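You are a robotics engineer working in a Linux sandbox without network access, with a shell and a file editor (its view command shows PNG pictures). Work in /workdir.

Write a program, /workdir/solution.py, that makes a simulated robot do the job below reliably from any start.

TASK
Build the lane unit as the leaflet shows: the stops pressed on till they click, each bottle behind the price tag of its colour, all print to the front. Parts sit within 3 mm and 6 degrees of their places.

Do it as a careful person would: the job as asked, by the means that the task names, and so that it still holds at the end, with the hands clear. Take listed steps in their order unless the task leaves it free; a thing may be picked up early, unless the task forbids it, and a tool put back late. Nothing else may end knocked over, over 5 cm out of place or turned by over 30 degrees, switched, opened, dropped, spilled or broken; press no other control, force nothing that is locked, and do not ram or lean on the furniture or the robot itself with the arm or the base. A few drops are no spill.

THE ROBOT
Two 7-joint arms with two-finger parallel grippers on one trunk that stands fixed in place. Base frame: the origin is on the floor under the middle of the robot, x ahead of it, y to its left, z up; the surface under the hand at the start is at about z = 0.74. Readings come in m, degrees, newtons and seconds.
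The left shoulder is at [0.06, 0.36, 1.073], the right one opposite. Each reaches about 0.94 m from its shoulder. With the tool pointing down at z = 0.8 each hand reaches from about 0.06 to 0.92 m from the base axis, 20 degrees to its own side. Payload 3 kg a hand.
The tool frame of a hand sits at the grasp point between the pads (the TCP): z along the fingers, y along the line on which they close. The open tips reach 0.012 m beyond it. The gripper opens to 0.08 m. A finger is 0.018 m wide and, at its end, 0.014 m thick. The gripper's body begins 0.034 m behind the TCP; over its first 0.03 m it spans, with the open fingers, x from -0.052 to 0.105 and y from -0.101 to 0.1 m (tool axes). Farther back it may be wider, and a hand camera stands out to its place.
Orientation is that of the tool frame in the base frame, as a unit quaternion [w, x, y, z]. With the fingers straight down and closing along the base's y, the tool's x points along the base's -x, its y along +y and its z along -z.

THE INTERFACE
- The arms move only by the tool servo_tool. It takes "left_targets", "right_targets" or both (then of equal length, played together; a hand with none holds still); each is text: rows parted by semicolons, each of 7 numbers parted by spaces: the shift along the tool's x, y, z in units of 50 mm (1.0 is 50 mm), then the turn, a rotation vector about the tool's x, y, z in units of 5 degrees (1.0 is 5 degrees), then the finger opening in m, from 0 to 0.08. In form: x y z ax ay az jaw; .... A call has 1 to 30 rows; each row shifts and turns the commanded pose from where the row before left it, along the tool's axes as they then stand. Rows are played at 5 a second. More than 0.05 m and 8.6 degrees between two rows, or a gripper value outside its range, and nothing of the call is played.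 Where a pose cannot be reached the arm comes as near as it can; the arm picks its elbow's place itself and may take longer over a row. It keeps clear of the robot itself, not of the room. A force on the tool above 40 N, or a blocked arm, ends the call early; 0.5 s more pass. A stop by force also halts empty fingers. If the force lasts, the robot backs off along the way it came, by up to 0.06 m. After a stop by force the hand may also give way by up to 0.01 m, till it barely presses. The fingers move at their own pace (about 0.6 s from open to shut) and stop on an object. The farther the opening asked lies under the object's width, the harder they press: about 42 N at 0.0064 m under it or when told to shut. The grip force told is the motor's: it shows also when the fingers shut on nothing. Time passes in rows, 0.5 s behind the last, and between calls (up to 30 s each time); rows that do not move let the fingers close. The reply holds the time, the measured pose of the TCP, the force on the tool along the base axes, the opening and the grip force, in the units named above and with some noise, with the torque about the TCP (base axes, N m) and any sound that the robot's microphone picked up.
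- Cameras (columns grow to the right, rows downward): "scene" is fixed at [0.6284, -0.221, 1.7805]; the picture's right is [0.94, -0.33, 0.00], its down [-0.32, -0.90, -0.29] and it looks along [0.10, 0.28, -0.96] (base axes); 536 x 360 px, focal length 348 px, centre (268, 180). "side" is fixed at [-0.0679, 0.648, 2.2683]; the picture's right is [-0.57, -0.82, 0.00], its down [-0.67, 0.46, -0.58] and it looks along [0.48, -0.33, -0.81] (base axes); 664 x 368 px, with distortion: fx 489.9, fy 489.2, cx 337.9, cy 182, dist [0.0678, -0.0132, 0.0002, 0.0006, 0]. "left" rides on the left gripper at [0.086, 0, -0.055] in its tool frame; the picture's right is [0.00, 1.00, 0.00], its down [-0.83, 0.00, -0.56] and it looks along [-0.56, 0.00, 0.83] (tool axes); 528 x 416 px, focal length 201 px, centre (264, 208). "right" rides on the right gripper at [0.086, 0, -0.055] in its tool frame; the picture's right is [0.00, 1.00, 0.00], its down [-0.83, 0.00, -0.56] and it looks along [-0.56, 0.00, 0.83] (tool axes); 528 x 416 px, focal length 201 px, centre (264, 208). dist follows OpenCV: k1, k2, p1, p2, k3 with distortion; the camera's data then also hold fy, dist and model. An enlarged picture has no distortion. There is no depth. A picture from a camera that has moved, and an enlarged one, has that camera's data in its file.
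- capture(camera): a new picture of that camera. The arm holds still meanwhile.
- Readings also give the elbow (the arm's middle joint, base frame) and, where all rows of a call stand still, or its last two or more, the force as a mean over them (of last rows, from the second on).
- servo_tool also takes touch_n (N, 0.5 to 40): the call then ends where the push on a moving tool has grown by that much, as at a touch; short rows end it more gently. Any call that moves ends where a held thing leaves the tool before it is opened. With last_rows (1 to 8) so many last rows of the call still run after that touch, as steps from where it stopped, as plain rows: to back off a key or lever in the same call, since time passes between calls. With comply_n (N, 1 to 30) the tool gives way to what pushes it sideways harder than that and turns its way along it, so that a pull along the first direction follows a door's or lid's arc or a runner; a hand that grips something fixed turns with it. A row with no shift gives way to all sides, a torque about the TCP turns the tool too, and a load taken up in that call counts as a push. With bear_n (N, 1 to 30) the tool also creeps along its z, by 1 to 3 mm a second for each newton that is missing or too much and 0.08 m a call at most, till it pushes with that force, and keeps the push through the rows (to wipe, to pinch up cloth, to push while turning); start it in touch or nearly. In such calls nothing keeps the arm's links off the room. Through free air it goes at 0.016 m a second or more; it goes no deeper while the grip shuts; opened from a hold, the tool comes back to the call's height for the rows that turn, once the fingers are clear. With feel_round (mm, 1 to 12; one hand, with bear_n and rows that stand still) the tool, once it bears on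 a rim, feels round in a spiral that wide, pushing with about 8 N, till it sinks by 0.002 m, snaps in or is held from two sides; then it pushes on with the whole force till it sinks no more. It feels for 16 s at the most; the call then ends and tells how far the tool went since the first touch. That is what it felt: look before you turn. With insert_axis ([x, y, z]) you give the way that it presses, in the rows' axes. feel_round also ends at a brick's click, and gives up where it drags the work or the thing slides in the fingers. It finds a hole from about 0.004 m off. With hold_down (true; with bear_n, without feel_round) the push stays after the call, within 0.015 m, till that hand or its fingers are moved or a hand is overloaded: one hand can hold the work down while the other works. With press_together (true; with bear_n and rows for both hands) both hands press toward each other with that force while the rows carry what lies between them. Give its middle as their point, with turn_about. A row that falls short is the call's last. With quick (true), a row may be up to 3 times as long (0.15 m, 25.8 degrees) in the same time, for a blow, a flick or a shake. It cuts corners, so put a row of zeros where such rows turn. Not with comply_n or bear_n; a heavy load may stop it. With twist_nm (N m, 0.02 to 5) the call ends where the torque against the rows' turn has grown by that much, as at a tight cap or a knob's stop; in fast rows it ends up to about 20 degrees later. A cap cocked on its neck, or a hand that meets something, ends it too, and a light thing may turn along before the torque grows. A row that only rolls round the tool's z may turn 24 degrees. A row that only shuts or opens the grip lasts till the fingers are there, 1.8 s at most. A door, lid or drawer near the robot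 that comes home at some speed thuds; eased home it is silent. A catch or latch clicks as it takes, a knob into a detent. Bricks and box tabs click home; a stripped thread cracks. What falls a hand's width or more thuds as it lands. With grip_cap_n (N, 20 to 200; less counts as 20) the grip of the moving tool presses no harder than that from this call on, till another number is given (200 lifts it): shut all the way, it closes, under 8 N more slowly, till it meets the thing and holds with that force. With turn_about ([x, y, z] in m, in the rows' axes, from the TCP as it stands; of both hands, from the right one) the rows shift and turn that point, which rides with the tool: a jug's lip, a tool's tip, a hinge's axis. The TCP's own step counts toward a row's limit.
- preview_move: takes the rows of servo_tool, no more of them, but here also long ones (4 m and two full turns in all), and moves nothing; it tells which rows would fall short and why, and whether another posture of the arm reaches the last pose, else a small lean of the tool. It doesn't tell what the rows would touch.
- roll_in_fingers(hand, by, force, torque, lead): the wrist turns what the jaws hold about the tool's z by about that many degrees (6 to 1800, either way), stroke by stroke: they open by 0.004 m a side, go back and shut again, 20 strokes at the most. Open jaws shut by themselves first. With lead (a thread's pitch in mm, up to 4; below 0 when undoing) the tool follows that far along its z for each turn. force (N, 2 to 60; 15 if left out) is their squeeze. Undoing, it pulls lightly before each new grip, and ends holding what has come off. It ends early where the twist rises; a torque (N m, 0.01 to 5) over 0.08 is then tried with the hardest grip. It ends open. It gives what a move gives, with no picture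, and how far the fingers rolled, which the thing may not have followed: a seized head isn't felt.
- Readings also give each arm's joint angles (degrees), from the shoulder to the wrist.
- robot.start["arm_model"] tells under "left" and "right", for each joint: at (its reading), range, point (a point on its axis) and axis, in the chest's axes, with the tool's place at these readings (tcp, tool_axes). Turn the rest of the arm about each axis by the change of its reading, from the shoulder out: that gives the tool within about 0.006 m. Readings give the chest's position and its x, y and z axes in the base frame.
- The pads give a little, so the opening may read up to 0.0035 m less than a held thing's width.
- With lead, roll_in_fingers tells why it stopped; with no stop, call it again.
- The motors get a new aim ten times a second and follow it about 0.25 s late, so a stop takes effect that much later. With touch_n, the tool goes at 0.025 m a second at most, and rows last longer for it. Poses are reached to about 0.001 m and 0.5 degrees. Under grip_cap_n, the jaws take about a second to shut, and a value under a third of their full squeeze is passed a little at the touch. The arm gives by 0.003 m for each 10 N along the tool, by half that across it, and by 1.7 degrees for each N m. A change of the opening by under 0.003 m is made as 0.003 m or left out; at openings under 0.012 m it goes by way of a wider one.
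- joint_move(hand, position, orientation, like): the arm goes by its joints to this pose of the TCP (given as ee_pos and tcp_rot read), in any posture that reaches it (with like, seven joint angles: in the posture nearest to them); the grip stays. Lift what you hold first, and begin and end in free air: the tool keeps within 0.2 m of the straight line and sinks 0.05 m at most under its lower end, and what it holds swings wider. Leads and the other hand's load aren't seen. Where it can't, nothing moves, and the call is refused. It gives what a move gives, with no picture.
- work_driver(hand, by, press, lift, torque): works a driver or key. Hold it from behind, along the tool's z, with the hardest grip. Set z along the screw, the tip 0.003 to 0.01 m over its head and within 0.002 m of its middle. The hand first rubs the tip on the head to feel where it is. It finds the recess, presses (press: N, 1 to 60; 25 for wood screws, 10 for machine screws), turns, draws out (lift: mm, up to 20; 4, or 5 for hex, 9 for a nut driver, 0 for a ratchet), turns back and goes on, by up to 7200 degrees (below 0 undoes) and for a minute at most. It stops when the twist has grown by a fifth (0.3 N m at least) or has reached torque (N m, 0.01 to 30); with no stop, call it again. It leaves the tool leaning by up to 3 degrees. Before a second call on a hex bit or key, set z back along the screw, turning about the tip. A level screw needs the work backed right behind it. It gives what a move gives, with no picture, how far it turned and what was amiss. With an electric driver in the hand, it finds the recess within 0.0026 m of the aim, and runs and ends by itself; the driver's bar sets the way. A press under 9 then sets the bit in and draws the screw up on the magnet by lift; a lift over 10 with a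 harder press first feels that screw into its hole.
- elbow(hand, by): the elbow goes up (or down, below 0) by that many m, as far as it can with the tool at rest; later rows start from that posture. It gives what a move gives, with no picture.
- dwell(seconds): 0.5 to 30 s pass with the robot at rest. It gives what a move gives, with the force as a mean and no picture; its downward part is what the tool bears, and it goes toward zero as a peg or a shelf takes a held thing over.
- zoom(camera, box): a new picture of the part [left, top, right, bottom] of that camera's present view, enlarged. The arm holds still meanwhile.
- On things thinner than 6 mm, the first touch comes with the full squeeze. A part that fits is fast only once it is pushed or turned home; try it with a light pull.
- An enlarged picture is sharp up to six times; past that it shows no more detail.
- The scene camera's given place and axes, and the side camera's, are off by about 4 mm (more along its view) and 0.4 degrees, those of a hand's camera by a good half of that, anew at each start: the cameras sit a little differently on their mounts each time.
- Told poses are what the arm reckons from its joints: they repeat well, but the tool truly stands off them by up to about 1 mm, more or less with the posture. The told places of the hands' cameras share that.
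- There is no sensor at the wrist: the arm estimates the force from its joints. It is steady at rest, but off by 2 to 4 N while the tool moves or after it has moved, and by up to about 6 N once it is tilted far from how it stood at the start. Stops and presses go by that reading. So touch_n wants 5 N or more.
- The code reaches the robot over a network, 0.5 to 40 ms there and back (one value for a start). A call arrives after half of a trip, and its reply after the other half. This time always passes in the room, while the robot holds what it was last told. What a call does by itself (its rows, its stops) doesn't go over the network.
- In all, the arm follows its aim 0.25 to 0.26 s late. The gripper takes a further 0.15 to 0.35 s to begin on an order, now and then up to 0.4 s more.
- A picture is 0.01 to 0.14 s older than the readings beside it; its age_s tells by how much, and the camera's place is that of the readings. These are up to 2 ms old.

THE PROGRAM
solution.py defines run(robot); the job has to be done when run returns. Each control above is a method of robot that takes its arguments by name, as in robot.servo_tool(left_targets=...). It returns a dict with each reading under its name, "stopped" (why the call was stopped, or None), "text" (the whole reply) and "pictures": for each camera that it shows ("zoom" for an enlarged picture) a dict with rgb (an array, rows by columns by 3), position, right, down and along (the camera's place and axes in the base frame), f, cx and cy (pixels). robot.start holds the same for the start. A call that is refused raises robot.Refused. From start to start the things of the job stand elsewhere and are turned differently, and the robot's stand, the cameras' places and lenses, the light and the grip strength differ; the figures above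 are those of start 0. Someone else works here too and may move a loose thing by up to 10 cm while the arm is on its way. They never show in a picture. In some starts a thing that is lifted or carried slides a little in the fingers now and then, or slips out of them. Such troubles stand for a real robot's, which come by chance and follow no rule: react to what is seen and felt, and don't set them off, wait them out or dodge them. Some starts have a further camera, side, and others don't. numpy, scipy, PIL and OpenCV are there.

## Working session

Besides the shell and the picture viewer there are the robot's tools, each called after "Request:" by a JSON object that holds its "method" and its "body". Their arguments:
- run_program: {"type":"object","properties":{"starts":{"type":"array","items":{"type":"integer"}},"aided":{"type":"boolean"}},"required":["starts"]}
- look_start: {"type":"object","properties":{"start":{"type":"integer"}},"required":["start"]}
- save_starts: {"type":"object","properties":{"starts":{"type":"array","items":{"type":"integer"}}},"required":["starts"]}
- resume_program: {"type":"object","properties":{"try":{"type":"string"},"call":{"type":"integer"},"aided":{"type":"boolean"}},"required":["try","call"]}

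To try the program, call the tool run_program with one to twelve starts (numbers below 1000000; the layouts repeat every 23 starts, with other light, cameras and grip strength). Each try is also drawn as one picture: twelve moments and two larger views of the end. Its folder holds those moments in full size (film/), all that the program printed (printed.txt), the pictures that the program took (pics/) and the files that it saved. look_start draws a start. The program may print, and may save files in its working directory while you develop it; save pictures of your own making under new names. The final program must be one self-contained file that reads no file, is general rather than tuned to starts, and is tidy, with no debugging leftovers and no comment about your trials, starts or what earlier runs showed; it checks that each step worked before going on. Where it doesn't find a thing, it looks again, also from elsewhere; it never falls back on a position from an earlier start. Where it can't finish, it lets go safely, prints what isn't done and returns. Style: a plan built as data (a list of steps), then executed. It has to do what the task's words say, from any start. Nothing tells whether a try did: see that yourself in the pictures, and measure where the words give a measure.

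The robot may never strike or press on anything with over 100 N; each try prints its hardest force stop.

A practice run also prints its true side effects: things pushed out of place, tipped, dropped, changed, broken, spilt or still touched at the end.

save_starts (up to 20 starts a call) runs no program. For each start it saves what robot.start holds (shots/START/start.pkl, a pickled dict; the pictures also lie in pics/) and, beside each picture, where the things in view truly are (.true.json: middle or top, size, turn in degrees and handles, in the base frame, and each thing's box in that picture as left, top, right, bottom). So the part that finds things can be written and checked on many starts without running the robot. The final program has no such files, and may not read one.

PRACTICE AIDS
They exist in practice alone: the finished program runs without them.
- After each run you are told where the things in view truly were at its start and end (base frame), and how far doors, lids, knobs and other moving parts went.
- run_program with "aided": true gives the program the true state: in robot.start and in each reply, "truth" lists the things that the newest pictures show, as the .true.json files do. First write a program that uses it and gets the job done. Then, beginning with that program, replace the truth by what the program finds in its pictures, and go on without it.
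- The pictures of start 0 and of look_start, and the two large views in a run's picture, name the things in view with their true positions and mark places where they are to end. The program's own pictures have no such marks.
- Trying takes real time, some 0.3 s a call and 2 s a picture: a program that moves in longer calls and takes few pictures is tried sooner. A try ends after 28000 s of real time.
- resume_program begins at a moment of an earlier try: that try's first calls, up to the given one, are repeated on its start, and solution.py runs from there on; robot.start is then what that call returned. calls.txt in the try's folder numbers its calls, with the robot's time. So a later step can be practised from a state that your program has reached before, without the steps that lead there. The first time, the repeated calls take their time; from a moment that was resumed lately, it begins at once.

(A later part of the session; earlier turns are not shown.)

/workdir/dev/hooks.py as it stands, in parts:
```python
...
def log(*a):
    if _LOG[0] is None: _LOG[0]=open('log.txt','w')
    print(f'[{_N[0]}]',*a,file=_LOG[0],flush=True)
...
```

```bash
cd /workdir && cat dev/hooks.py dev/build.py dev/offline.py dev/resume.py dev/lg dev/plan_test.py; ls dev runs
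```

```text
# ================= dev hooks
import time as _time, traceback as _tb, pickle as _pk
_LOG=[None]; _T0=_time.time(); _N=[0]; _CELL=[None]
_NAMES={BASE:'base',STOP:'stop',DIVIDER:'divider',TAG:'tag',FENCE:'fence',BOARD:'board',BOTTLE:'bottle',LEAFLET:'leaflet'}
def log(*a):
    if _LOG[0] is None: _LOG[0]=open('log.txt','w')
    print(f'[{_N[0]}]',*a,file=_LOG[0],flush=True)
def _f(v,n=1): return '('+' '.join(f'{x:.{n}f}' for x in np.ravel(v))+')'
def _p(T): return 'None' if T is None else _f(T[:3,3])+_f(rotvec(T))
class _Robot:
    def __init__(s,r): s._r=r; s.start=r.start; s.Refused=r.Refused; s.truth={}
    def __getattr__(s,n):
        def f(**k):
            _N[0]+=1
            r=getattr(s._r,n)(**k)
            if 'truth' in r: s.truth=r['truth']
            if n=='servo_tool':
                h='left' if 'left_targets' in k else 'right'
                ex=[l for l in r['text'].split('\n') if l and not l.split(':')[0].endswith(('ee_pos','tcp_rot','force','torque','opening','angles','elbow','position','axes','time',"tool's z of"))]
                opt={a:b for a,b in k.items() if not a.endswith('targets') and a!='insert_axis'}
                log('   ',h[0],f"t={r['time']}",k[h+'_targets'].count(';')+1,opt or '',_f(np.array(r[h+'_ee_pos'])*1000),'F',_f(r[h+'_ft_force']),'op',round(r[h+'_opening']*1000,1),' | '.join(x.split('; the commanded')[0].replace('the force on the tool changed by as much as was asked','TOUCH') for x in ex))
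            return r
        return f
def _draw(p,things):
    im=np.clip(255*(p.rgb/255)**0.75,0,255).astype(np.uint8); im=cv2.resize(im,None,fx=1.5,fy=1.5,interpolation=cv2.INTER_CUBIC)
    for t in things:
        P,n,T,sp=outline(p,t,t.pose,[o for o in things if o is not t])
        for q,d,l in zip(P,T,sp):
            u=p.pixels(np.array([q-d*l*.2,q+d*l*.2]))*1.5-.5
            cv2.line(im,tuple((u[0]*16).astype(int)),tuple((u[1]*16).astype(int)),(255,0,255),1,cv2.LINE_AA,4)
    return im[::-1,::-1]
def _save(tag,pics):
    ims=[_draw(p,_CELL[0].scene.known()) for p in pics]
    cv2.imwrite(f'o{_N[0]:03d}_{tag}.jpg',np.ascontiguousarray(np.hstack(ims)[...,::-1]),[1,88])
def _wrap(cls,name,after=None,before=None):
    o=getattr(cls,name)
    def f(self,*a,**k):
        c=before(self,*a,**k) if before else None
        r=o(self,*a,**k)
        if after: after(self,r,c,*a,**k)
        return r
    setattr(cls,name,f)
def _nm(t): return _NAMES[t.kind]+'/'+t.colour
def _scene(S):
    al=[S.base,S.leaflet]+S.parts
    return dict(things=[(t.pose,t.seat,t.sunk,t.faced,t.was) for t in al],top=S.top,racks={al.index(t):r.pose for t,r in S.racks.items()})
def _snap(S,pics):
    return _scene(S)|dict(pics=[dict(n=p.n,pose=p.pose,tool=p.tool,tone=p.table_tone,hands=p.hs) for p in pics])
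def _dump(tag,S,pics,thing=None):
    d=_snap(S,pics); d['thing']=None if thing is None else ([S.base,S.leaflet]+S.parts).index(thing)
    _pk.dump(d,open(f's{_N[0]:03d}_{tag}.pkl','wb'))
def _lk(s,r,c,*a): r.n=_N[0]; r.hs=[(round(x.opening),x.pose) for x in (s,s.other)]
_wrap(Arm,'look',_lk)
_wrap(Arm,'calibrate',lambda s,r,c:log('calib',s.name,r,_p(inv(MOUNT)@s.mount)))
_wrap(Cell,'__init__',lambda s,r,c,*a:_CELL.__setitem__(0,s))
def _sup(S,t,pics):
    if t.pose is None: return 'LOST'
    m,l=support(pics,t,S.known(t)); a,b=edge_support(pics,t,S.known(t)); return f'sup {m/max(l,1):.2f} e {a/max(b,1):.2f} len {l/t.shape.extent:.1f}'
def _tru(t):
    tr=_CELL[0].arms[0].robot.truth
    c=[x for x in (tr.get('things',[]) if isinstance(tr,dict) else tr) if _NAMES[t.kind] in x['name']]
    if not c or t.pose is None: return ''
    x=min(c,key=lambda x:np.linalg.norm(np.array(x['centre'])*1000-t.middle))
    return f"TRUTH d{_f(t.middle-np.array(x['centre'])*1000)} yaw {x.get('yaw')} tilt {x.get('tilt')}"
def _fi(s,r,c,t,p):
    log('find',_nm(t),_sup(s,t,p),_p(t.pose),'' if t.faced else 'UNFACED','' if t.pose is None or t.resting else 'ODD',f'{_time.time()-c:.0f}s',_tru(t) if t.was is not None else '')
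    if t.was is not None and p: _save('find',p)
_wrap(Scene,'find',_fi,lambda s,t,p:(_dump('find',s,p,t),_time.time())[1])
_wrap(Scene,'find_leaflet',lambda s,r,c,p:log('leaflet',_p(s.leaflet.pose)))
_wrap(Cell,'look_for',lambda s,r,c,t,p=():_save('survey',p) if len(t)>3 and p else None)
_wrap(Scene,'check',lambda s,r,c,t,p:(log('check',_nm(t),_sup(s,t,p),'moved',_p(None if t.pose is None else inv(c)@t.pose)),_save('check',p)),lambda s,t,p:(_dump('check',s,p,t),t.pose)[1])
_wrap(Scene,'register',lambda s,r,c,p:log('register',bool(r),_sup(s,s.base,p),_p(s.base.pose),[_f(f.change,2) for f in (r or [])[1:]][1:]),lambda s,p:_dump('reg',s,p,next((a.load for a in _CELL[0].arms if a.load),None)))
_wrap(Scene,'in_hand',lambda s,r,c,t,p,f=():(log('in_hand',_nm(t),_sup(s,t,p),'slid',_p(inv(p[0].tool)@t.pose@inv(c)@p[0].tool),'on base',_p(inv(s.base.pose)@t.pose),'' if t.faced else 'UNFACED'),_save('hand',p)),lambda s,t,p,f=():(f or _dump('hand',s,p,t),t.pose)[1])
_wrap(Scene,'sits',lambda s,r,c,t,p:log('sits',_nm(t),r,c),lambda s,t,p:(_dump('sits'+str(s.parts.index(t)),s,p,t),s.known(),_sup(s,t,p))[2])
def _ds(m):
    if m is None: return 'NONE'
    g=m.grasp.pose; q=lambda S:'-' if S is None else f"lean{np.degrees(np.arccos(min(1,-S.tool(g)[2,2]))):.0f} r{m.arm.posture(S.tool(g))[1]:.0f} q{m.arm.posture(S.tool(g))[2]:.0f}"+(f' askew{S.askew}' if S.askew else '')
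    return f"{m.arm.name} {m.price:.0f} {_f(g[:3,3],0)} w{m.grasp.width} {q(m.start)} -> {q(m.end)} "+('final' if m.final else f'PASS {_f(m.passed.pose[:3,3],0)} w{m.passed.width}' if m.passed else 'via')
_wrap(Planner,'route',lambda s,r,c,t,g:log('ROUTE',_nm(t),_ds(r),f'{_time.time()-c:.0f}s'),lambda *a:_time.time())
_wrap(Arm,'can_follow',lambda s,r,c,p:r or log('preview refused',s.name,len(p),_p(p[-1])))
def _fl(s,r,c,*a,**k):
    S=_CELL[0].scene
    if s.load and S.base.pose is not None: log('  felt',r,'part on base',_p(inv(S.base.pose)@s.load.pose),'from',c)
_wrap(Arm,'feel',_fl,lambda s,*a,**k:_p(inv(_CELL[0].scene.base.pose)@s.load.pose) if s.load and _CELL[0].scene.base.pose is not None else None)
_PLAN=[None]
def _state():
    c=_CELL[0]; S=c.scene; al=[S.base,S.leaflet]+S.parts; st=c.arms[0].robot.start
    st={k:st[k] for k in ('arm_model','chest position')}|dict(pictures={a.name:{k:(v if k!='rgb' else np.shape(v)) for k,v in st['pictures'][a.name].items()} for a in c.arms})
    return _scene(S)|dict(start=st,n=_N[0],
      arms=[dict(mount=a.mount,told_mount=a.told_mount,table_tone=a.table_tone,jaw=a.jaw,grip=a.grip,width=a.width,load=a.load and al.index(a.load)) for a in c.arms])
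def _restore(c,plan,d):
    S=c.scene; al=[S.base,S.leaflet]+S.parts; S.top=d['top']
    S.racks={al[k]:Thing(al[k].kind.holder,'table',T) for k,T in d['racks'].items()}
    for t,v in zip(al,d['things']):
        t.pose,t.seat,t.sunk,t.faced,t.was=v
        if t.seat is not None: t.seat=next(s.seat for s in plan if np.allclose(s.seat,t.seat))
    for a,v in zip(c.arms,d['arms']):
        a.__dict__.update(v); a.load=a.load and al[a.load]
    _N[0]=d['n']
_mp=make_plan
def make_plan():
    _PLAN[0]=_mp(); return _PLAN[0]
_do=Cell.install
def _install(cell,thing,seat):
    _pk.dump(_state(),open(f'state{_N[0]:03d}.pkl','wb'))
    log('=====',next(s.name for s in _PLAN[0] if s.seat is seat),f'{_time.time()-_T0:.0f}s')
    try: return _do(cell,thing,seat)
    except Trouble as e:
        log('TROUBLE',e); raise
Cell.install=_install
_STATE=None
_sv=Cell.survey
def _survey(s):
    if _STATE is None: return _sv(s)
    _restore(s,_PLAN[0],_STATE)
Cell.survey=_survey
_run=run
def run(robot):
    r=_Robot(robot)
    if _STATE:
        r.start=dict(r.start)|_STATE['start']
        for v in r.start['pictures'].values(): v['rgb']=np.zeros(v['rgb'],np.uint8)
    try: _run(r)
    except Exception:
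        log(_tb.format_exc()); print(_tb.format_exc()[-700:])
    log('END',f'{_time.time()-_T0:.0f}s')
import glob,sys
parts=[open(f).read() for f in sorted(glob.glob('/workdir/src/[a-z]_*.py'))]
src=''.join(parts)
open('/workdir/dev/prog.py','w').write(src)
if len(sys.argv)>1:
    extra=''.join(open(f).read() for f in sys.argv[1:] if f!='final')
    open('/workdir/solution.py','w').write(src+extra)
print(len(src.split('\n')),'lines')
import sys,pickle,time,json; sys.path.insert(0,'/workdir/dev')
from prog import *
import prog
a=np.radians(34.22)
MOUNT=shift(86,0,-55); MOUNT[:3,:3]=np.array([[0,1,0],[-np.cos(a),0,-np.sin(a)],[-np.sin(a),0,np.cos(a)]]).T
def draw(p,things,S=2,col=(255,0,255),gamma=0.8,rot=True):
    im=cv2.resize(np.clip(255*(p.rgb/255)**gamma,0,255).astype(np.uint8),None,fx=S,fy=S,interpolation=cv2.INTER_CUBIC)
    for t in things:
        if t.pose is None: continue
        P,n,T,sp=outline(p,t,t.pose,[o for o in things if o is not t and o.pose is not None])
        if not len(P): continue
        for q,d,l in zip(P,T,sp):
            u=p.pixels(np.array([q-d*l*.25,q+d*l*.25]))*S-.5
            cv2.line(im,tuple((u[0]*16).astype(int)),tuple((u[1]*16).astype(int)),col,1,cv2.LINE_AA,4)
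    return im[::-1,::-1] if rot else im
def sheet(ims,cols,out='/tmp/m.png'):
    h=max(i.shape[0] for i in ims); w=max(i.shape[1] for i in ims)
    ims=[np.pad(i,((0,h-i.shape[0]),(0,w-i.shape[1]),(0,0))) for i in ims]
    while len(ims)%cols: ims.append(ims[0]*0)
    cv2.imwrite(out,np.ascontiguousarray(np.vstack([np.hstack(ims[i:i+cols]) for i in range(0,len(ims),cols)])[...,::-1]))
NAMES={BASE:'base',STOP:'stop',DIVIDER:'divider',TAG:'tag',FENCE:'fence',BOARD:'board',BOTTLE:'bottle',LEAFLET:'leaflet'}
def yaw_of(T): return np.degrees(np.arctan2(-T[0,1],T[1,1]))
def err(t,truth):
    if t.pose is None: return 'NONE'
    c=[x for x in truth if NAMES[t.kind] in x['name']]
    if not c: return f'{t.pose[:3,3].round(0)} yaw {yaw_of(t.pose):.1f}'
    x=min(c,key=lambda x:np.linalg.norm(np.array(x['centre'])*1000-t.middle))
    d=t.middle-np.array(x['centre'])*1000; dy=(yaw_of(t.pose)-x['yaw']-90+180)%360-180
    return f"{d.round(1)} "+(f"dyaw {dy:.1f}" if not x['tilt'] else f"lying up={t.pose[2,2]:.0f}")

import glob as _g
from PIL import Image as _I
def load(path):
    """scene, pictures, thing from a snapshot"""
    d=pickle.load(open(path,'rb')); folder=path.rsplit('/',1)[0]
    S=Scene(); al=[S.base,S.leaflet]+S.parts; S.top=d['top']
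    for t,v in zip(al,d['things']): t.pose,t.seat,t.sunk,t.faced,t.was=(*v,None)[:5]
    S.racks={al[k]:Thing(al[k].kind.holder,'table',T) for k,T in d.get('racks',{}).items()}
    pics=[]
    for p in d['pics']:
        calls=[int(l.split()[0]) for l in open(folder+'/calls.txt') if l.split()[-1] in ('zoom','capture')]
        files=sorted((x for x in _g.glob(folder+'/pics/*.png') if '/000_' not in x),key=lambda x:int(x.rsplit('/',1)[1].split('_')[0]))
        f=files[calls.index(p['n'])-len(calls)]
        j=json.load(open(f[:-4]+'.json')); j['rgb']=np.array(_I.open(f).convert('RGB'))
        q=Picture(j,p['pose'],[(hand_shape(o),T) for o,T in p['hands']],p['tone']); q.tool=p['tool']; pics.append(q)
    return S,pics,None if d['thing'] is None else al[d['thing']]
def f_(v,n=1): return '('+' '.join(f'{x:.{n}f}' for x in np.ravel(v))+')'
def p_(T): return 'None' if T is None else f_(T[:3,3])+f_(rotvec(T))
import sys,base64,subprocess
d=open(sys.argv[1],'rb').read()
open('/tmp/_res.py','w').write(f"import base64\n_STATE=_pk.loads(base64.b64decode({base64.b64encode(d)!r}))\n")
subprocess.run(['python3','/workdir/dev/build.py','/workdir/dev/hooks.py','/tmp/_res.py',*sys.argv[2:]])
#!/bin/bash
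# lg RUN [from to]: log without plain moves, or the full log between two calls
d=$(ls -d /workdir/runs/$1* | head -1)
if [ -z "$2" ]; then grep -v '^\[[0-9]*\]     [lr] t=' $d/log.txt | cut -c1-${W:-190}
else awk -v a=$2 -v b=$3 '{n=substr($1,2)+0} n>=a && n<=b' $d/log.txt | sed 's/stopped in row \([0-9]*\) ([a-z]* hand): the force on the tool changed.*as fa[^|]*/TOUCH\1/' | cut -c1-${W:-260}; fi
import sys; sys.path.insert(0,'/workdir/dev')
from offline import *
import glob
class R: pass
def scene_of(i):
    th={}
    for f in glob.glob(f'/workdir/shots/{i}/pics/*.true.json'):
        for t in json.load(open(f))['things']: th[(t['name'],tuple(t['centre']))]=t
    r=R(); r.start=pickle.load(open(f'/workdir/shots/{i}/start.pkl','rb'))
    S=Scene(); S.top=np.array([[540,-550],[1200,-550],[1200,650],[540,650]],np.float32)
    free=[S.base]+S.parts
    for t in th.values():
        k=[k for k,n in NAMES.items() if n in t['name'] or (n=='base' and 'unit base' in t['name'])]
        if not k: continue
        p=next(p for p in free if p.kind is k[0]); free.remove(p)
        p.sunk=p.kind.rack; p.faced=True
        p.pose=on_table(p.shape,shift(np.array(t['centre'])*1000)@turn(Z,t['yaw']+90)@(turn(Y,-90) if t['tilt'] else np.eye(4))@shift(-p.shape.middle),6*bool(p.sunk))
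    by=next((p.pose[1,3]-280 for p in S.parts if p.kind in(BOARD,FENCE) and p.pose is not None),None)
    if S.base.pose is None: S.base.pose=shift(765,by,740)
    by=S.base.pose[1,3]
    for k,xy in ((BOARD,[(868,280)]),(FENCE,[(802,280)]),(DIVIDER,[(665,202+45*j) for j in range(4)]),(TAG,[(745,-360),(745,-285),(745,-210)])):
        for p,(x,y) in zip([p for p in S.parts if p.kind is k],xy): p.pose,p.sunk,p.faced=shift(x,by+y,746),k.rack,True
    S.note_racks()
    arms=[Arm(r,'left'),Arm(r,'right')]; arms[0].other,arms[1].other=arms[::-1]
    return S,arms
SEQ=[(STOP,shift(8.6,y,14)) for y in LANES.values()]+[(DIVIDER,shift(13.2,y,14)) for y in list(SLOTS.values())[::-1]]+[(TAG,shift(-67,y,14)) for y in (56,-56,0)]+[(FENCE,shift(-41,0,14))]+[(BOTTLE,shift(-21,y,14)) for y in (56,-56,0)]+[(BOARD,shift(67.5,0,14))]
def desc(m):
    if m is None: return 'NONE'
    g=m.grasp.pose; q=lambda S:'-' if S is None else f"lean{np.degrees(np.arccos(min(1,-S.tool(g)[2,2]))):.0f} r{m.arm.posture(S.tool(g))[1]:.0f} q{m.arm.posture(S.tool(g))[2]:.0f}"+(f' askew{S.askew}' if S.askew else '')
    return f"{m.arm.name[0]} {m.price:.0f} {f_(g[:3,3],0)} w{m.grasp.width} {q(m.start)} -> {q(m.end)} "+('final' if m.final else f'PASS {f_(m.passed.pose[:3,3],0)} w{m.passed.width}' if m.passed else 'via')
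def play(P,t,seat,verbose):
    out=[]
    for leg in range(4):
        t0=time.time(); m=P.route(t,Stand(P.scene.base.pose@seat,(8,5)))
        if verbose: print(NAMES[t.kind],desc(m),f'{time.time()-t0:.1f}s')
        out.append('NONE' if not m else f"{m.arm.name[0]}{m.price:.0f}"+('' if m.final else '~' if m.passed else '>'))
        for a in P.arms: a.load=None
        if not m or m.final: break
        t.pose,t.sunk=m.end.pose,0
        if m.passed: o=m.arm.other; o.load,o.grip,o.width=t,inv(m.passed.pose),m.passed.width
        else: t.pose=on_table(t.shape,levelled(t.pose))
    for a in P.arms: a.load=None
    return ''.join(out)
if __name__=='__main__':
  verbose=len(sys.argv)<4
  for i in map(int,sys.argv[1:]):
    S,arms=scene_of(i); P=Planner(S,arms); print('==',i,S.base.pose[1,3],end=' ' if not verbose else '\n'); T0=time.time()
    for kind,seat in SEQ:
        c=[p for p in S.parts if p.kind is kind and p.seat is None and p.pose is not None]
        if not c: print('?',end=' '); continue
        r=play(P,c[0],seat,verbose)
        if not verbose: print(NAMES[kind][:2]+':'+r,end=' ')
        c[0].seat=seat; c[0].sunk=0
    print(f'{time.time()-T0:.0f}s')
dev:
base.py
build.py
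hooks.py
lg
mont.py
offline.py
pfit.py
plan_test.py
prog.py
resume.py
tools.py

runs:
003_start0
004_start0
005_start0
006_start0
007_start0
008_start23
008_start24
008_start25
008_start28
008_start29
008_start35
009_start0
010_start1
010_start2
011_start1
012_start1
012_start2
012_start3
012_start4
012_start5
012_start6
013_start1
014_start14
014_start3
```

```bash
cd /workdir && W=220 dev/lg 014_start3 | tail -120; ls runs/014_start3 | head -200 | tr '\n' ' '
```

```text
[420] sits bottle/green True sup 0.62 e 0.53 len 11.2
[420] ===== orange bottle 599s
[420] ROUTE bottle/orange right 17 (0 0 90) w38 lean35 r699 q-84 -> lean35 r622 q44 final 0s
[427] check bottle/orange sup 0.87 e 0.80 len 8.3 moved (-0.7 -0.2 0.0)(-0.0 0.0 -0.4)
[435]   felt False part on base (62.1 -179.9 45.0)(0.2 -0.4 90.5) from (62.0 -179.9 -0.4)(0.0 0.1 90.6)
[438]   felt False part on base (-21.4 -56.5 84.2)(0.1 0.4 -0.1) from (-20.2 -55.2 109.5)(-0.1 -0.1 -0.0)
[441] register True sup 0.64 e 0.67 len 9.3 (762.4 99.5 740.0)(0.0 -0.0 -0.4) ['(0.68 0.37 -1.95 -0.02 -0.07 0.02)']
[441] in_hand bottle/orange sup 0.87 e 0.86 len 13.7 slid (0.0 0.0 -1.0)(0.4 0.1 -0.2) on base (-21.9 -57.0 85.2)(-0.4 0.4 -0.1) 
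[443]   felt False part on base (-21.2 -56.1 77.6)(-0.1 -0.1 -0.0) from (-20.4 -56.2 85.4)(-0.1 -0.2 -0.0)
[444]   felt True part on base (-21.5 -55.4 15.1)(0.0 0.3 -0.1) from (-21.2 -56.1 77.6)(-0.1 -0.1 -0.0)
[448] register True sup 0.69 e 0.69 len 9.0 (762.6 99.2 739.8)(0.0 -0.0 -0.3) ['(0.73 0.60 -1.93 0.03 -0.09 0.01)']
[448] check bottle/orange sup 0.81 e 0.81 len 10.9 moved (-3.0 1.2 0.8)(-0.0 1.2 -0.4)
[448] sits bottle/orange False sup 0.46 e 0.40 len 11.1
[448] TROUBLE the part does not sit in its place
[448] ===== yellow bottle 634s
[448] ROUTE bottle/yellow right 15 (0 0 90) w26 lean30 r670 q-79 -> lean30 r686 q-67 final 0s
[453] check bottle/yellow sup 0.80 e 0.73 len 5.1 moved (-1.5 2.5 0.0)(-0.0 -0.0 -2.5)
[460]   felt False part on base (84.2 -396.9 45.4)(0.0 0.0 -20.1) from (83.3 -397.2 0.4)(-0.0 0.0 -20.2)
[463]   felt False part on base (-22.1 -0.3 84.5)(-0.2 0.1 -0.2) from (-20.5 0.2 109.0)(0.0 -0.1 -0.1)
[466] register True sup 0.68 e 0.67 len 8.8 (763.0 99.3 740.0)(-0.0 -0.0 -0.3) ['(0.27 0.35 -2.37 0.06 0.06 -0.01)']
[466] in_hand bottle/yellow sup 0.75 e 0.74 len 10.6 slid (0.6 0.4 -1.5)(-0.3 -0.1 -0.3) on base (-23.4 -2.0 86.1)(-0.3 0.3 0.2) 
[468]   felt False part on base (-21.2 1.1 76.6)(0.2 0.1 0.2) from (-20.0 0.2 85.8)(0.1 0.1 0.1)
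[473]   felt True part on base (-20.0 0.8 15.7)(0.2 0.1 -0.3) from (-20.8 -0.1 77.1)(-0.0 -0.3 0.3)
[477] register True sup 0.71 e 0.68 len 8.5 (763.1 99.2 739.6)(-0.0 -0.0 -0.3) ['(0.17 0.35 -1.92 0.02 0.07 -0.02)']
[477] check bottle/yellow sup 0.61 e 0.59 len 6.7 moved (-0.7 -2.2 1.2)(-0.8 1.1 -0.6)
[477] sits bottle/yellow True sup 0.40 e 0.37 len 5.8
[477] ===== orange bottle 663s
[477] ROUTE bottle/orange left 2 (0 0 90) w26 lean5 r659 q-67 -> lean5 r657 q-67 final 0s
[482] check bottle/orange sup 0.66 e 0.73 len 2.6 moved (0.2 -3.2 -2.5)(-0.2 -0.2 -0.5)
[489]   felt False part on base (-24.5 -57.5 57.6)(0.1 1.3 -1.4) from (-24.4 -58.0 12.5)(-0.2 1.1 -0.9)
[494]   felt False part on base (-20.3 -55.4 83.0)(-0.1 0.1 0.1) from (-21.6 -56.2 109.4)(-0.2 0.0 0.1)
[497] register True sup 0.67 e 0.62 len 8.8 (762.7 100.5 740.3)(-0.1 -0.0 -0.5) ['(0.37 -0.74 -2.31 -0.07 -0.08 0.09)']
[497] in_hand bottle/orange sup 0.68 e 0.69 len 10.3 slid (2.6 -0.2 -4.0)(-0.7 0.1 -0.5) on base (-19.2 -54.3 86.6)(0.0 -0.6 0.9) 
[499]   felt False part on base (-20.7 -55.9 77.1)(-0.1 0.0 -0.1) from (-20.7 -55.8 87.4)(0.3 -0.1 -0.2)
[502]   felt True part on base (-20.7 -55.8 15.2)(-0.1 0.0 0.3) from (-20.9 -55.8 76.6)(-0.1 0.0 0.3)
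[506] register True sup 0.71 e 0.64 len 8.6 (763.4 101.4 740.0)(-0.1 -0.1 -0.7) ['(-0.44 -0.97 -2.42 -0.17 -0.01 0.20)']
[506] check bottle/orange sup 0.60 e 0.59 len 8.2 moved (-1.1 -0.1 1.3)(0.2 0.8 0.7)
[506] sits bottle/orange True sup 0.46 e 0.42 len 8.1
[506] ===== back board 694s
[506] ROUTE board/teal left 44 (0 20 136) w4 lean16 r711 q-98 askew-4 -> lean15 r706 q-77 final 0s
[511] check board/teal sup 0.58 e 0.84 len 3.7 moved (1.8 -0.7 -0.0)(-0.0 0.0 0.7)
[516]   felt False part on base (108.8 278.5 51.4)(0.2 -3.7 0.8) from (101.4 278.6 6.4)(0.1 0.1 0.8)
[519]   felt False part on base (67.1 -0.9 40.1)(-0.1 0.2 -0.0) from (68.1 -0.2 65.3)(-0.0 -0.4 -0.1)
[522] register True sup 0.68 e 0.63 len 10.6 (762.5 103.0 740.1)(-0.0 -0.1 -0.4) ['(-1.64 0.70 -0.45 -0.18 -0.12 -0.15)']
[522] in_hand board/teal sup 0.79 e 0.89 len 8.0 slid (2.1 0.0 -0.5)(0.2 -0.0 -0.2) on base (67.2 2.2 40.2)(-0.3 0.4 -0.2) 
[524]   felt False part on base (68.2 0.1 33.2)(-0.2 -0.3 -0.2) from (67.0 0.7 40.7)(0.3 0.1 0.3)
[533]   felt True part on base (67.5 0.1 14.7)(-0.1 -0.1 -0.2) from (67.0 -1.1 32.7)(-0.3 -0.0 -0.2)
[537] register True sup 0.74 e 0.75 len 10.2 (763.3 99.3 739.5)(0.0 -0.0 -0.4) ['(0.21 -0.65 -1.69 0.10 -0.01 -0.05)']
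[537] check board/teal sup 0.78 e 0.86 len 9.3 moved (-0.2 -0.6 1.5)(-0.2 -0.1 -0.0)
[537] sits board/teal True sup 0.65 e 0.63 len 9.2
[541] preview refused left 3 (716.3 52.4 984.7)(-65.3 157.7 5.7)
[542] preview refused left 4 (716.3 52.4 984.7)(-65.3 157.7 5.7)
[543] preview refused left 4 (716.3 52.4 984.7)(-65.3 157.7 5.7)
[544] preview refused left 6 (716.3 52.4 984.7)(-65.3 157.7 5.7)
[549] register True sup 0.79 e 0.73 len 12.6 (763.1 97.9 738.6)(-0.0 0.0 -0.3) ['(0.07 -0.33 -0.12 -0.06 -0.13 -0.12)']
[549] check board/teal sup 0.89 e 0.89 len 4.6 moved (-0.4 0.2 1.3)(-0.0 0.0 -0.1)
[549] sits board/teal True sup 0.74 e 0.65 len 4.6
[549] check fence/pale blue sup 0.88 e 0.95 len 5.3 moved (-0.2 0.4 0.6)(-0.1 -0.1 -0.2)
[549] sits fence/pale blue True sup 0.82 e 0.85 len 5.3
[549] check bottle/orange sup 0.57 e 0.65 len 10.6 moved (-2.0 0.4 1.2)(-0.4 1.0 0.4)
[549] sits bottle/orange True sup 0.38 e 0.40 len 10.8
[549] check bottle/yellow sup 0.50 e 0.58 len 12.2 moved (0.7 0.7 1.8)(1.0 -0.2 1.1)
[549] sits bottle/yellow True sup 0.33 e 0.34 len 11.8
[549] check bottle/green sup 0.64 e 0.74 len 10.8 moved (-1.8 0.3 1.0)(0.4 0.9 -0.2)
[549] sits bottle/green True sup 0.51 e 0.53 len 10.8
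[549] check tag/orange sup 0.81 e 0.82 len 10.8 moved (4.7 3.2 3.3)(7.4 -9.7 0.4)
[549] sits tag/orange False sup 0.72 e 0.80 len 7.6
[549] check tag/yellow sup 0.71 e 0.78 len 11.2 moved (4.6 -2.4 2.1)(-6.1 -9.4 -0.2)
[549] sits tag/yellow False sup 0.61 e 0.69 len 7.8
[549] check tag/green sup 0.82 e 0.80 len 10.8 moved (4.8 -2.6 2.9)(-7.4 -9.7 -0.6)
[549] sits tag/green False sup 0.67 e 0.68 len 7.7
[549] check divider/white sup 0.80 e 0.98 len 3.8 moved (-0.6 0.5 1.4)(0.0 -0.2 -0.0)
[549] sits divider/white True sup 0.55 e 0.67 len 3.7
[549] check divider/white sup 0.88 e 0.98 len 4.6 moved (-0.3 0.6 1.1)(0.4 -0.3 0.0)
[549] sits divider/white True sup 0.69 e 0.74 len 4.7
[549] check divider/white sup 0.88 e 0.95 len 4.7 moved (0.1 -0.4 1.2)(-0.4 -0.3 0.2)
[549] sits divider/white True sup 0.73 e 0.80 len 4.7
[549] check divider/white sup 0.78 e 0.96 len 3.8 moved (0.1 -0.4 1.4)(-0.2 -0.2 0.0)
[549] sits divider/white True sup 0.60 e 0.72 len 3.7
[549] ===== green tag 737s
[549] ROUTE tag/green NONE 1s
[549] TROUBLE no grasp suits the part
[549] ===== green tag 739s
[558] find tag/green sup 0.69 e 0.72 len 16.1 (709.1 154.1 756.9)(-2.2 -24.0 -0.7)  ODD 1s TRUTH d(5.2 -1.2 1.4) yaw -91.0 tilt 0
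[567] Traceback (most recent call last):
  File "solution.py", line 1848, in run
    try: _run(r)
         ~~~~^^^
  File "solution.py", line 1719, in run
    action()
    ~~~~~~^^
  File "solution.py", line 1717, in <lambda>
    for action in (lambda: (cell.survey(), execute(cell, plan)), lambda: cell.back_off(put_down=True), cell.withdraw):
                                           ~~~~~~~^^^^^^^^^^^^
  File "solution.py", line 1702, in execute
    cell.install(part, step.seat)
    ~~~~~~~~~~~~^^^^^^^^^^^^^^^^^
  File "solution.py", line 1832, in _install
    try: return _do(cell,thing,seat)
                ~~~^^^^^^^^^^^^^^^^^
  File "solution.py", line 1604, in install
    self.find_again(thing)
    ~~~~~~~~~~~~~~~^^^^^^^
  File "solution.py", line 1438, in find_again
    self.scene.find(thing, self.close_views(thing.middle, thing.shape.extent + 30, (20, -70, 70)))
    ~~~~~~~~~~~~~~~^^^^^^^^^^^^^^^^^^^^^^^^^^^^^^^^^^^^^^^^^^^^^^^^^^^^^^^^^^^^^^^^^^^^^^^^^^^^^^^
  File "solution.py", line 1764, in f
    r=o(self,*a,**k)
  File "solution.py", line 784, in find
    hints.append(shift(apply(pose, thing.shape.middle)[:2] - apply(flat, thing.shape.middle)[:2], 0) @ flat)
                 ~~~~~^^^^^^^^^^^^^^^^^^^^^^^^^^^^^^^^^^^^^^^^^^^^^^^^^^^^^^^^^^^^^^^^^^^^^^^^^^^^^^
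  File "solution.py", line 24, in shift
    T[:3, 3] = np.ravel(offset)
               ~~~~~~~~^^^^^^^^
    return asanyarray(a).ravel(order=order)
           ~~~~~~~~~~^^^
ValueError: setting an array element with a sequence. The requested array has an inhomogeneous shape after 1 dimensions. The detected shape was (2,) + inhomogeneous part.

[567] END 756s
calls.txt film film.png log.txt o014_survey.jpg o019_check.jpg o034_hand.jpg o046_check.jpg o059_hand.jpg o070_check.jpg o087_hand.jpg o106_check.jpg o119_hand.jpg o130_check.jpg o135_check.jpg o148_hand.jpg o158_check.jpg o163_check.jpg o176_hand.jpg o192_hand.jpg o196_check.jpg o201_check.jpg o214_hand.jpg o224_hand.jpg o228_check.jpg o233_check.jpg o246_hand.jpg o254_hand.jpg o258_check.jpg o263_check.jpg o276_hand.jpg o283_hand.jpg o288_hand.jpg o293_hand.jpg o305_check.jpg o312_check.jpg o326_hand.jpg o341_check.jpg o346_check.jpg o363_check.jpg o378_hand.jpg o393_check.jpg o398_check.jpg o412_hand.jpg o420_check.jpg o427_check.jpg o441_hand.jpg o448_check.jpg o453_check.jpg o466_hand.jpg o477_check.jpg o482_check.jpg o497_hand.jpg o506_check.jpg o511_check.jpg o522_hand.jpg o537_check.jpg o549_check.jpg o558_find.jpg pics printed.txt s014_find.pkl s019_check.pkl s034_reg.pkl s046_check.pkl s059_reg.pkl s070_check.pkl s087_reg.pkl s106_check.pkl s119_reg.pkl s130_check.pkl s130_reg.pkl s130_sits12.pkl s135_check.pkl s148_reg.pkl s158_check.pkl s158_reg.pkl s158_sits11.pkl s163_check.pkl s176_reg.pkl s192_reg.pkl s196_check.pkl s196_reg.pkl s196_sits14.pkl s201_check.pkl s214_reg.pkl s224_reg.pkl s228_check.pkl s228_reg.pkl s228_sits13.pkl s233_check.pkl s246_reg.pkl s254_reg.pkl s258_check.pkl s258_reg.pkl s258_sits5.pkl s263_check.pkl s276_reg.pkl s283_reg.pkl s288_reg.pkl s293_reg.pkl s305_check.pkl s305_reg.pkl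 s305_sits7.pkl s312_check.pkl s326_reg.pkl s341_check.pkl s341_reg.pkl s341_sits6.pkl s346_check.pkl s363_check.pkl s378_reg.pkl s393_check.pkl s393_reg.pkl s393_sits1.pkl s398_check.pkl s412_reg.pkl s420_check.pkl s420_reg.pkl s420_sits4.pkl s427_check.pkl s441_reg.pkl s448_check.pkl s448_reg.pkl s448_sits2.pkl s453_check.pkl s466_reg.pkl s477_check.pkl s477_reg.pkl s477_sits3.pkl s482_check.pkl s497_reg.pkl s506_check.pkl s506_reg.pkl s506_sits2.pkl s511_check.pkl s522_reg.pkl s537_check.pkl s537_reg.pkl s537_sits0.pkl s549_check.pkl s549_reg.pkl s549_sits0.pkl s549_sits1.pkl s549_sits11.pkl s549_sits12.pkl s549_sits13.pkl s549_sits14.pkl s549_sits2.pkl s549_sits3.pkl s549_sits4.pkl s549_sits5.pkl s549_sits6.pkl s549_sits7.pkl s558_find.pkl s567_find.pkl solution.py state014.pkl state041.pkl state065.pkl state079.pkl state101.pkl state130.pkl state158.pkl state196.pkl state228.pkl state258.pkl state305.pkl state341.pkl state393.pkl state420.pkl state448.pkl state477.pkl state506.pkl state549.pkl 
```

```bash
cd /workdir && W=230 dev/lg 014_start14 | grep -n -v "sits\|register\|felt" | tail -60
```

```text
187:[387] in_hand fence/pale blue sup 0.97 e 0.98 len 5.7 slid (-1.1 0.1 -0.1)(0.3 0.4 -0.1) on base (-40.0 -1.2 33.3)(0.4 0.2 0.4) 
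191:[394] check fence/pale blue sup 0.82 e 0.93 len 7.4 moved (-0.1 0.2 -0.4)(-0.0 -0.5 0.0)
193:[394] ===== orange bottle 600s
194:[394] ROUTE bottle/orange right 0 (0 0 90) w38 lean5 r644 q9 -> lean5 r664 q28 final 0s
195:[399] check bottle/yellow sup 0.80 e 0.80 len 4.5 moved (-0.9 0.3 -0.0)(0.0 0.0 -0.3)
196:[399] check bottle/green sup 0.85 e 0.78 len 4.2 moved (1.6 1.3 -0.0)(-0.0 0.0 -0.7)
197:[399] check bottle/orange sup 0.68 e 0.73 len 8.2 moved (-0.6 0.7 -0.0)(0.0 -0.0 0.6)
201:[409] in_hand bottle/orange sup 0.84 e 0.82 len 13.3 slid (-0.3 -0.1 -0.0)(0.2 0.0 -1.1) on base (-21.1 -55.2 85.0)(-0.2 0.1 0.7) 
205:[424] check bottle/orange sup 0.69 e 0.73 len 12.0 moved (-1.2 1.6 0.9)(0.1 1.3 -0.5)
207:[424] ===== yellow bottle 632s
208:[424] ROUTE bottle/yellow right 6 (0 0 90) w26 lean25 r660 q-61 -> lean25 r668 q-69 final 0s
209:[429] check bottle/green sup 0.64 e 0.55 len 5.8 moved (-0.9 -0.7 -0.0)(-0.0 -0.0 3.7)
210:[429] check bottle/yellow sup 0.75 e 0.69 len 5.1 moved (1.4 0.5 -0.0)(0.0 0.0 -1.7)
214:[444] in_hand bottle/yellow sup 0.75 e 0.74 len 10.8 slid (-0.2 0.6 0.4)(-0.7 0.4 -1.7) on base (-23.3 -1.2 83.8)(-0.6 0.3 1.6) 
217:[449] in_hand bottle/yellow sup 0.69 e 0.70 len 10.4 slid (0.7 -0.2 -0.4)(0.2 1.1 0.0) on base (-20.0 -0.8 77.3)(-0.7 -0.3 0.1) 
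221:[464] check bottle/yellow sup 0.63 e 0.58 len 7.4 moved (-1.1 1.2 1.1)(-0.9 0.1 0.3)
223:[464] TROUBLE the part does not sit in its place
224:[464] ===== green bottle 672s
225:[464] ROUTE bottle/green right 69 (-0 6 97) w26 lean60 r714 q-74 -> lean60 r426 q57 via 1s
226:[469] check bottle/green sup 0.61 e 0.53 len 3.8 moved (1.8 -4.5 -0.0)(-0.0 -0.0 8.5)
227:[469] ROUTE bottle/green NONE 0s
228:[469] TROUBLE no grasp suits the part
229:[469] ===== green bottle 677s
230:[478] find bottle/green sup 0.74 e 0.66 len 17.1 (940.3 -151.9 738.9)(-0.4 -0.1 139.2)  ODD 3s TRUTH d(-1.0 0.1 -1.1) yaw 48.0 tilt 0
231:[484] Traceback (most recent call last):
232:  File "solution.py", line 1848, in run
233:    try: _run(r)
234:         ~~~~^^^
235:  File "solution.py", line 1719, in run
236:    action()
237:    ~~~~~~^^
238:  File "solution.py", line 1717, in <lambda>
239:    for action in (lambda: (cell.survey(), execute(cell, plan)), lambda: cell.back_off(put_down=True), cell.withdraw):
240:                                           ~~~~~~~^^^^^^^^^^^^
241:  File "solution.py", line 1702, in execute
242:    cell.install(part, step.seat)
243:    ~~~~~~~~~~~~^^^^^^^^^^^^^^^^^
244:  File "solution.py", line 1832, in _install
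245:    try: return _do(cell,thing,seat)
246:                ~~~^^^^^^^^^^^^^^^^^
247:  File "solution.py", line 1604, in install
248:    self.find_again(thing)
249:    ~~~~~~~~~~~~~~~^^^^^^^
250:  File "solution.py", line 1438, in find_again
251:    self.scene.find(thing, self.close_views(thing.middle, thing.shape.extent + 30, (20, -70, 70)))
252:    ~~~~~~~~~~~~~~~^^^^^^^^^^^^^^^^^^^^^^^^^^^^^^^^^^^^^^^^^^^^^^^^^^^^^^^^^^^^^^^^^^^^^^^^^^^^^^^
253:  File "solution.py", line 1764, in f
254:    r=o(self,*a,**k)
255:  File "solution.py", line 784, in find
256:    hints.append(shift(apply(pose, thing.shape.middle)[:2] - apply(flat, thing.shape.middle)[:2], 0) @ flat)
257:                 ~~~~~^^^^^^^^^^^^^^^^^^^^^^^^^^^^^^^^^^^^^^^^^^^^^^^^^^^^^^^^^^^^^^^^^^^^^^^^^^^^^^
258:  File "solution.py", line 24, in shift
259:    T[:3, 3] = np.ravel(offset)
260:               ~~~~~~~~^^^^^^^^
262:    return asanyarray(a).ravel(order=order)
263:           ~~~~~~~~~~^^^
264:ValueError: setting an array element with a sequence. The requested array has an inhomogeneous shape after 1 dimensions. The detected shape was (2,) + inhomogeneous part.
265:
266:[484] END 692s
```

```bash
cd /workdir && W=200 dev/lg 014_start14 | grep -n "TROUBLE\|=====\|ROUTE" | head -60; grep -n "op 13.2" runs/014_start14/log.txt
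```

```text
20:[14] ===== right stop 53s
21:[14] ROUTE stop/black right 1 (-13 0 54) w34 lean10 r458 q-14 -> lean10 r668 q29 final 0s
32:[45] ===== left stop 108s
33:[45] ROUTE stop/black left 7 (-13 0 54) w34 lean15 r666 q45 -> lean15 r616 q23 final 0s
51:[87] ===== middle stop 176s
52:[87] ROUTE stop/black right 7 (-13 0 54) w34 lean25 r395 q20 -> lean25 r663 q38 final 0s
65:[118] ===== left divider 219s
66:[118] ROUTE divider/white left 0 (0 0 38) w4 lean0 r523 q1 -> lean0 r665 q18 final 0s
77:[143] ===== middle left divider 252s
78:[143] ROUTE divider/white left 2 (12 0 38) w4 lean10 r505 q-3 -> lean10 r665 q24 final 0s
92:[181] ===== middle right divider 315s
93:[181] ROUTE divider/white left 3 (12 0 43) w4 lean20 r481 q7 -> lean20 r663 q31 final 0s
107:[209] ===== right divider 355s
108:[209] ROUTE divider/white left 8 (12 0 43) w4 lean25 r478 q14 -> lean25 r680 q37 final 0s
122:[244] ===== orange tag 426s
123:[244] ROUTE tag/orange right 6 (0 0 28) w44 lean30 r541 q16 -> lean30 r576 q41 final 0s
131:[263] ROUTE tag/orange right 5 (-3 -0 28) w44 - -> lean37 r565 q45 final 0s
143:[281] ===== green tag 468s
144:[281] ROUTE tag/green right 6 (0 0 28) w44 lean15 r560 q5 -> lean15 r665 q40 final 0s
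157:[312] ===== yellow tag 500s
158:[312] ROUTE tag/yellow right 7 (0 0 32) w7 lean0 r629 q-75 -> lean0 r671 q-58 final 0s
172:[341] ===== front fence 528s
173:[341] ROUTE fence/pale blue left 62 (0 78 27) w4 lean55 r707 q70 -> lean55 r441 q85 via 2s
175:[352] TROUBLE the fingers do not get hold of the part
176:[353] ===== front fence 544s
177:[353] ROUTE fence/pale blue left 89 (0 78 27) w4 lean55 r707 q70 -> lean55 r441 q85 via 2s
181:[368] ROUTE fence/pale blue left 9 (0 0 34) w4 lean0 r547 q-43 -> lean0 r646 q-64 final 1s
193:[394] ===== orange bottle 600s
194:[394] ROUTE bottle/orange right 0 (0 0 90) w38 lean5 r644 q9 -> lean5 r664 q28 final 0s
207:[424] ===== yellow bottle 632s
208:[424] ROUTE bottle/yellow right 6 (0 0 90) w26 lean25 r660 q-61 -> lean25 r668 q-69 final 0s
223:[464] TROUBLE the part does not sit in its place
224:[464] ===== green bottle 672s
225:[464] ROUTE bottle/green right 69 (-0 6 97) w26 lean60 r714 q-74 -> lean60 r426 q57 via 1s
227:[469] ROUTE bottle/green NONE 0s
228:[469] TROUBLE no grasp suits the part
229:[469] ===== green bottle 677s
403:[350]     l t=450.4 1  (802.4 405.4 772.4) F (-1.9 -0.1 1.2) op 13.2 
```

```bash
cd /workdir && W=200 dev/lg 014_start14 344 368; grep -h "  [lr] t=[0-9.]* 1  " runs/014_start*/log.txt | wc -l; python3 - <<'E'
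import re,glob
for f in glob.glob('/workdir/runs/01[24]_start*/log.txt'):
    L=[l for l in open(f) if re.match(r'\[\d+\]     [lr] t=',l)]
    prev=None;out=[]
    for l in L:
        m=re.match(r'\[(\d+)\]     ([lr]) t=([\d.]+) (\d+) .*op ([\d.]+)',l)
        n,h,t,rows,op=m.groups()
        if prev and rows=='1' and prev[1]==h and float(prev[4])-float(op)>3 and int(n)==int(prev[0])+1: out.append(f"{prev[4]}>{op}:{float(t)-float(prev[2]):.1f}")
        prev=m.groups()
    print(f,' '.join(out))
E
```

```text
[345]     l t=444.7 24  (801.5 407.9 870.7) F (-1.6 0.2 -0.6) op 24.1 
[346] check fence/pale blue sup 0.92 e 0.95 len 4.0 moved (1.6 -1.1 -0.0)(0.0 0.0 0.2)
[347]     l t=446.2 4  (802.9 406.2 817.9) F (0.3 -0.1 1.2) op 24.1 
[348]     l t=448.5 9 {'touch_n': 7} (802.4 406.7 773.1) F (0.1 0.7 0.3) op 24.1 
[349]     l t=449.2 1  (802.4 406.6 773.1) F (-0.1 0.4 0.1) op 24.1 
[350]     l t=450.4 1  (802.4 405.4 772.4) F (-1.9 -0.1 1.2) op 13.2 
[351]     l t=451.9 1  (803.3 405.8 772.1) F (0.0 -0.2 -0.6) op 24.1 
[352]     l t=453.2 4  (802.3 406.2 818.2) F (0.4 0.4 -2.2) op 24.1 
[352] TROUBLE the fingers do not get hold of the part
[353]     l t=456.4 13 {'touch_n': 15} (802.4 406.1 878.8) F (-2.0 0.2 -2.3) op 24.1 
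[353] ===== front fence 544s
[353] ROUTE fence/pale blue left 89 (0 78 27) w4 lean55 r707 q70 -> lean55 r441 q85 via 2s
[355]     r t=459.8 3  (500.2 -420.6 1049.7) F (-0.8 1.1 1.3) op 15.2 
[357]     l t=461.0 3  (802.4 406.3 870.2) F (1.6 -0.2 -1.2) op 24.1 
[358] check fence/pale blue sup 0.91 e 0.93 len 2.6 moved (0.5 0.9 0.0)(-0.0 0.0 -0.0)
[359]     l t=462.5 4  (803.8 406.8 817.9) F (-0.6 -0.6 -0.4) op 24.1 
[360]     l t=464.8 9 {'touch_n': 7} (802.6 407.7 772.8) F (-0.3 -0.6 0.6) op 24.1 
[361]     l t=465.6 1  (803.3 406.8 772.9) F (-1.0 0.2 0.5) op 24.1 
[362]     l t=466.7 1  (803.1 406.8 772.9) F (-1.5 0.5 0.3) op 4.0 
[363]     l t=469.2 10 {'touch_n': 18} (803.2 407.0 818.0) F (0.2 0.1 -3.0) op 4.0 
[363]   felt False part on base (46.4 278.7 51.3)(0.3 0.1 -1.0) from (46.4 278.6 6.8)(-0.1 0.1 -1.0)
[365]     l t=474.2 21  (594.0 152.3 797.5) F (0.3 0.4 0.0) op 4.0 
[366]     l t=476.6 8 {'touch_n': 7} (594.1 152.8 766.8) F (0.5 1.0 1.0) op 4.0 stopped in row 8 (left hand): TOUCH
[366]   felt True part on base (-138.9 31.7 1.2)(-0.2 0.2 19.5) from (-139.4 31.0 32.0)(-0.2 0.1 19.1)
[367]     l t=477.7 1  (593.5 153.5 766.7) F (0.8 1.5 0.2) op 20.1 
[368]     l t=479.4 6  (593.5 153.8 837.0) F (-0.7 0.1 -3.0) op 20.1 
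[368] ROUTE fence/pale blue left 9 (0 0 34) w4 lean0 r547 q-43 -> lean0 r646 q-64 final 1s
310
/workdir/runs/014_start3/log.txt 54.1>34.0:1.1 54.1>34.0:1.8 54.1>33.3:1.6 24.4>4.0:1.2 24.1>4.0:1.1 24.1>4.0:1.1 24.1>4.0:1.1 64.0>43.9:1.8 64.0>43.9:1.6 27.1>6.3:1.2 24.1>4.0:1.3 24.1>3.3:1.1 58.1>37.0:1.9 57.8>37.0:1.7 45.9>24.8:1.2 46.2>24.8:1.4 23.8>4.0:1.1
/workdir/runs/014_start14/log.txt 54.1>33.7:1.4 54.1>34.0:1.6 53.5>34.0:1.6 23.8>4.0:1.2 24.1>4.0:1.3 24.1>4.0:1.1 24.1>4.0:1.1 56.1>43.9:1.6 64.0>43.6:1.6 26.7>6.3:1.1 24.1>13.2:1.2 24.1>4.0:1.1 24.1>3.3:1.2 58.1>37.0:1.1 45.9>24.8:1.6
/workdir/runs/012_start6/log.txt 54.1>34.0:1.6 54.1>34.0:1.6 50.2>30.0:1.6 54.1>33.3:1.7 23.8>4.0:1.1 24.1>4.0:1.1 24.4>3.6:1.5 24.1>4.0:1.3 24.1>4.0:1.1 63.7>43.9:1.6 64.0>43.2:1.9 27.4>6.3:1.1 24.1>4.0:1.1
/workdir/runs/012_start2/log.txt 53.9>33.9:1.6 53.9>33.9:1.6 50.0>30.1:1.6 53.9>33.3:1.1 24.1>3.8:1.1 24.1>3.8:0.9 24.1>3.5:1.1 24.1>3.8:1.1 64.0>43.7:1.6 63.7>44.1:1.6
/workdir/runs/012_start4/log.txt 54.1>34.0:1.6 54.1>33.4:1.6 50.4>29.9:1.7 54.1>34.0:1.6 24.4>3.9:1.0 23.9>3.5:1.3 24.6>3.9:1.1 23.9>3.9:1.2 63.9>43.9:1.9 63.9>43.9:1.7 63.9>43.9:1.8 26.7>6.2:1.1 26.9>6.2:1.3 24.4>3.9:1.1 23.9>3.2:1.1 58.4>36.8:1.7 45.8>25.1:1.1 58.0>36.8:1.6 45.8>25.5:1.1
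/workdir/runs/012_start3/log.txt 54.1>34.0:1.6 54.1>34.0:1.8 54.1>33.3:1.6 24.4>4.0:1.1 24.1>4.0:1.2 24.1>4.0:1.1 24.1>4.0:1.1 64.0>43.9:1.8 64.0>43.9:1.8 27.1>6.3:1.3 24.1>4.0:1.3 24.1>3.3:1.3 57.8>37.0:1.7 57.8>37.0:1.6 45.9>24.8:1.8 46.2>25.1:1.6 28.1>4.0:1.1
/workdir/runs/012_start1/log.txt 54.0>33.8:1.7 54.0>33.4:1.8 49.8>30.0:1.1 54.0>33.8:1.6 24.3>4.2:1.1 23.9>4.2:1.1 23.9>4.2:1.1 23.9>4.2:1.1 63.8>44.1:1.6 63.8>44.1:1.8 63.8>44.1:1.8 27.0>6.5:1.1 23.9>4.2:1.1 23.9>3.4:1.1 57.8>36.9:1.6 57.8>36.9:1.6 46.0>25.1:1.9 28.5>4.2:1.1
/workdir/runs/012_start5/log.txt 54.0>34.0:1.6 49.6>0.0:1.5 50.0>30.0:1.6 50.1>30.0:1.6 54.0>34.0:1.6 50.1>30.0:1.7
```

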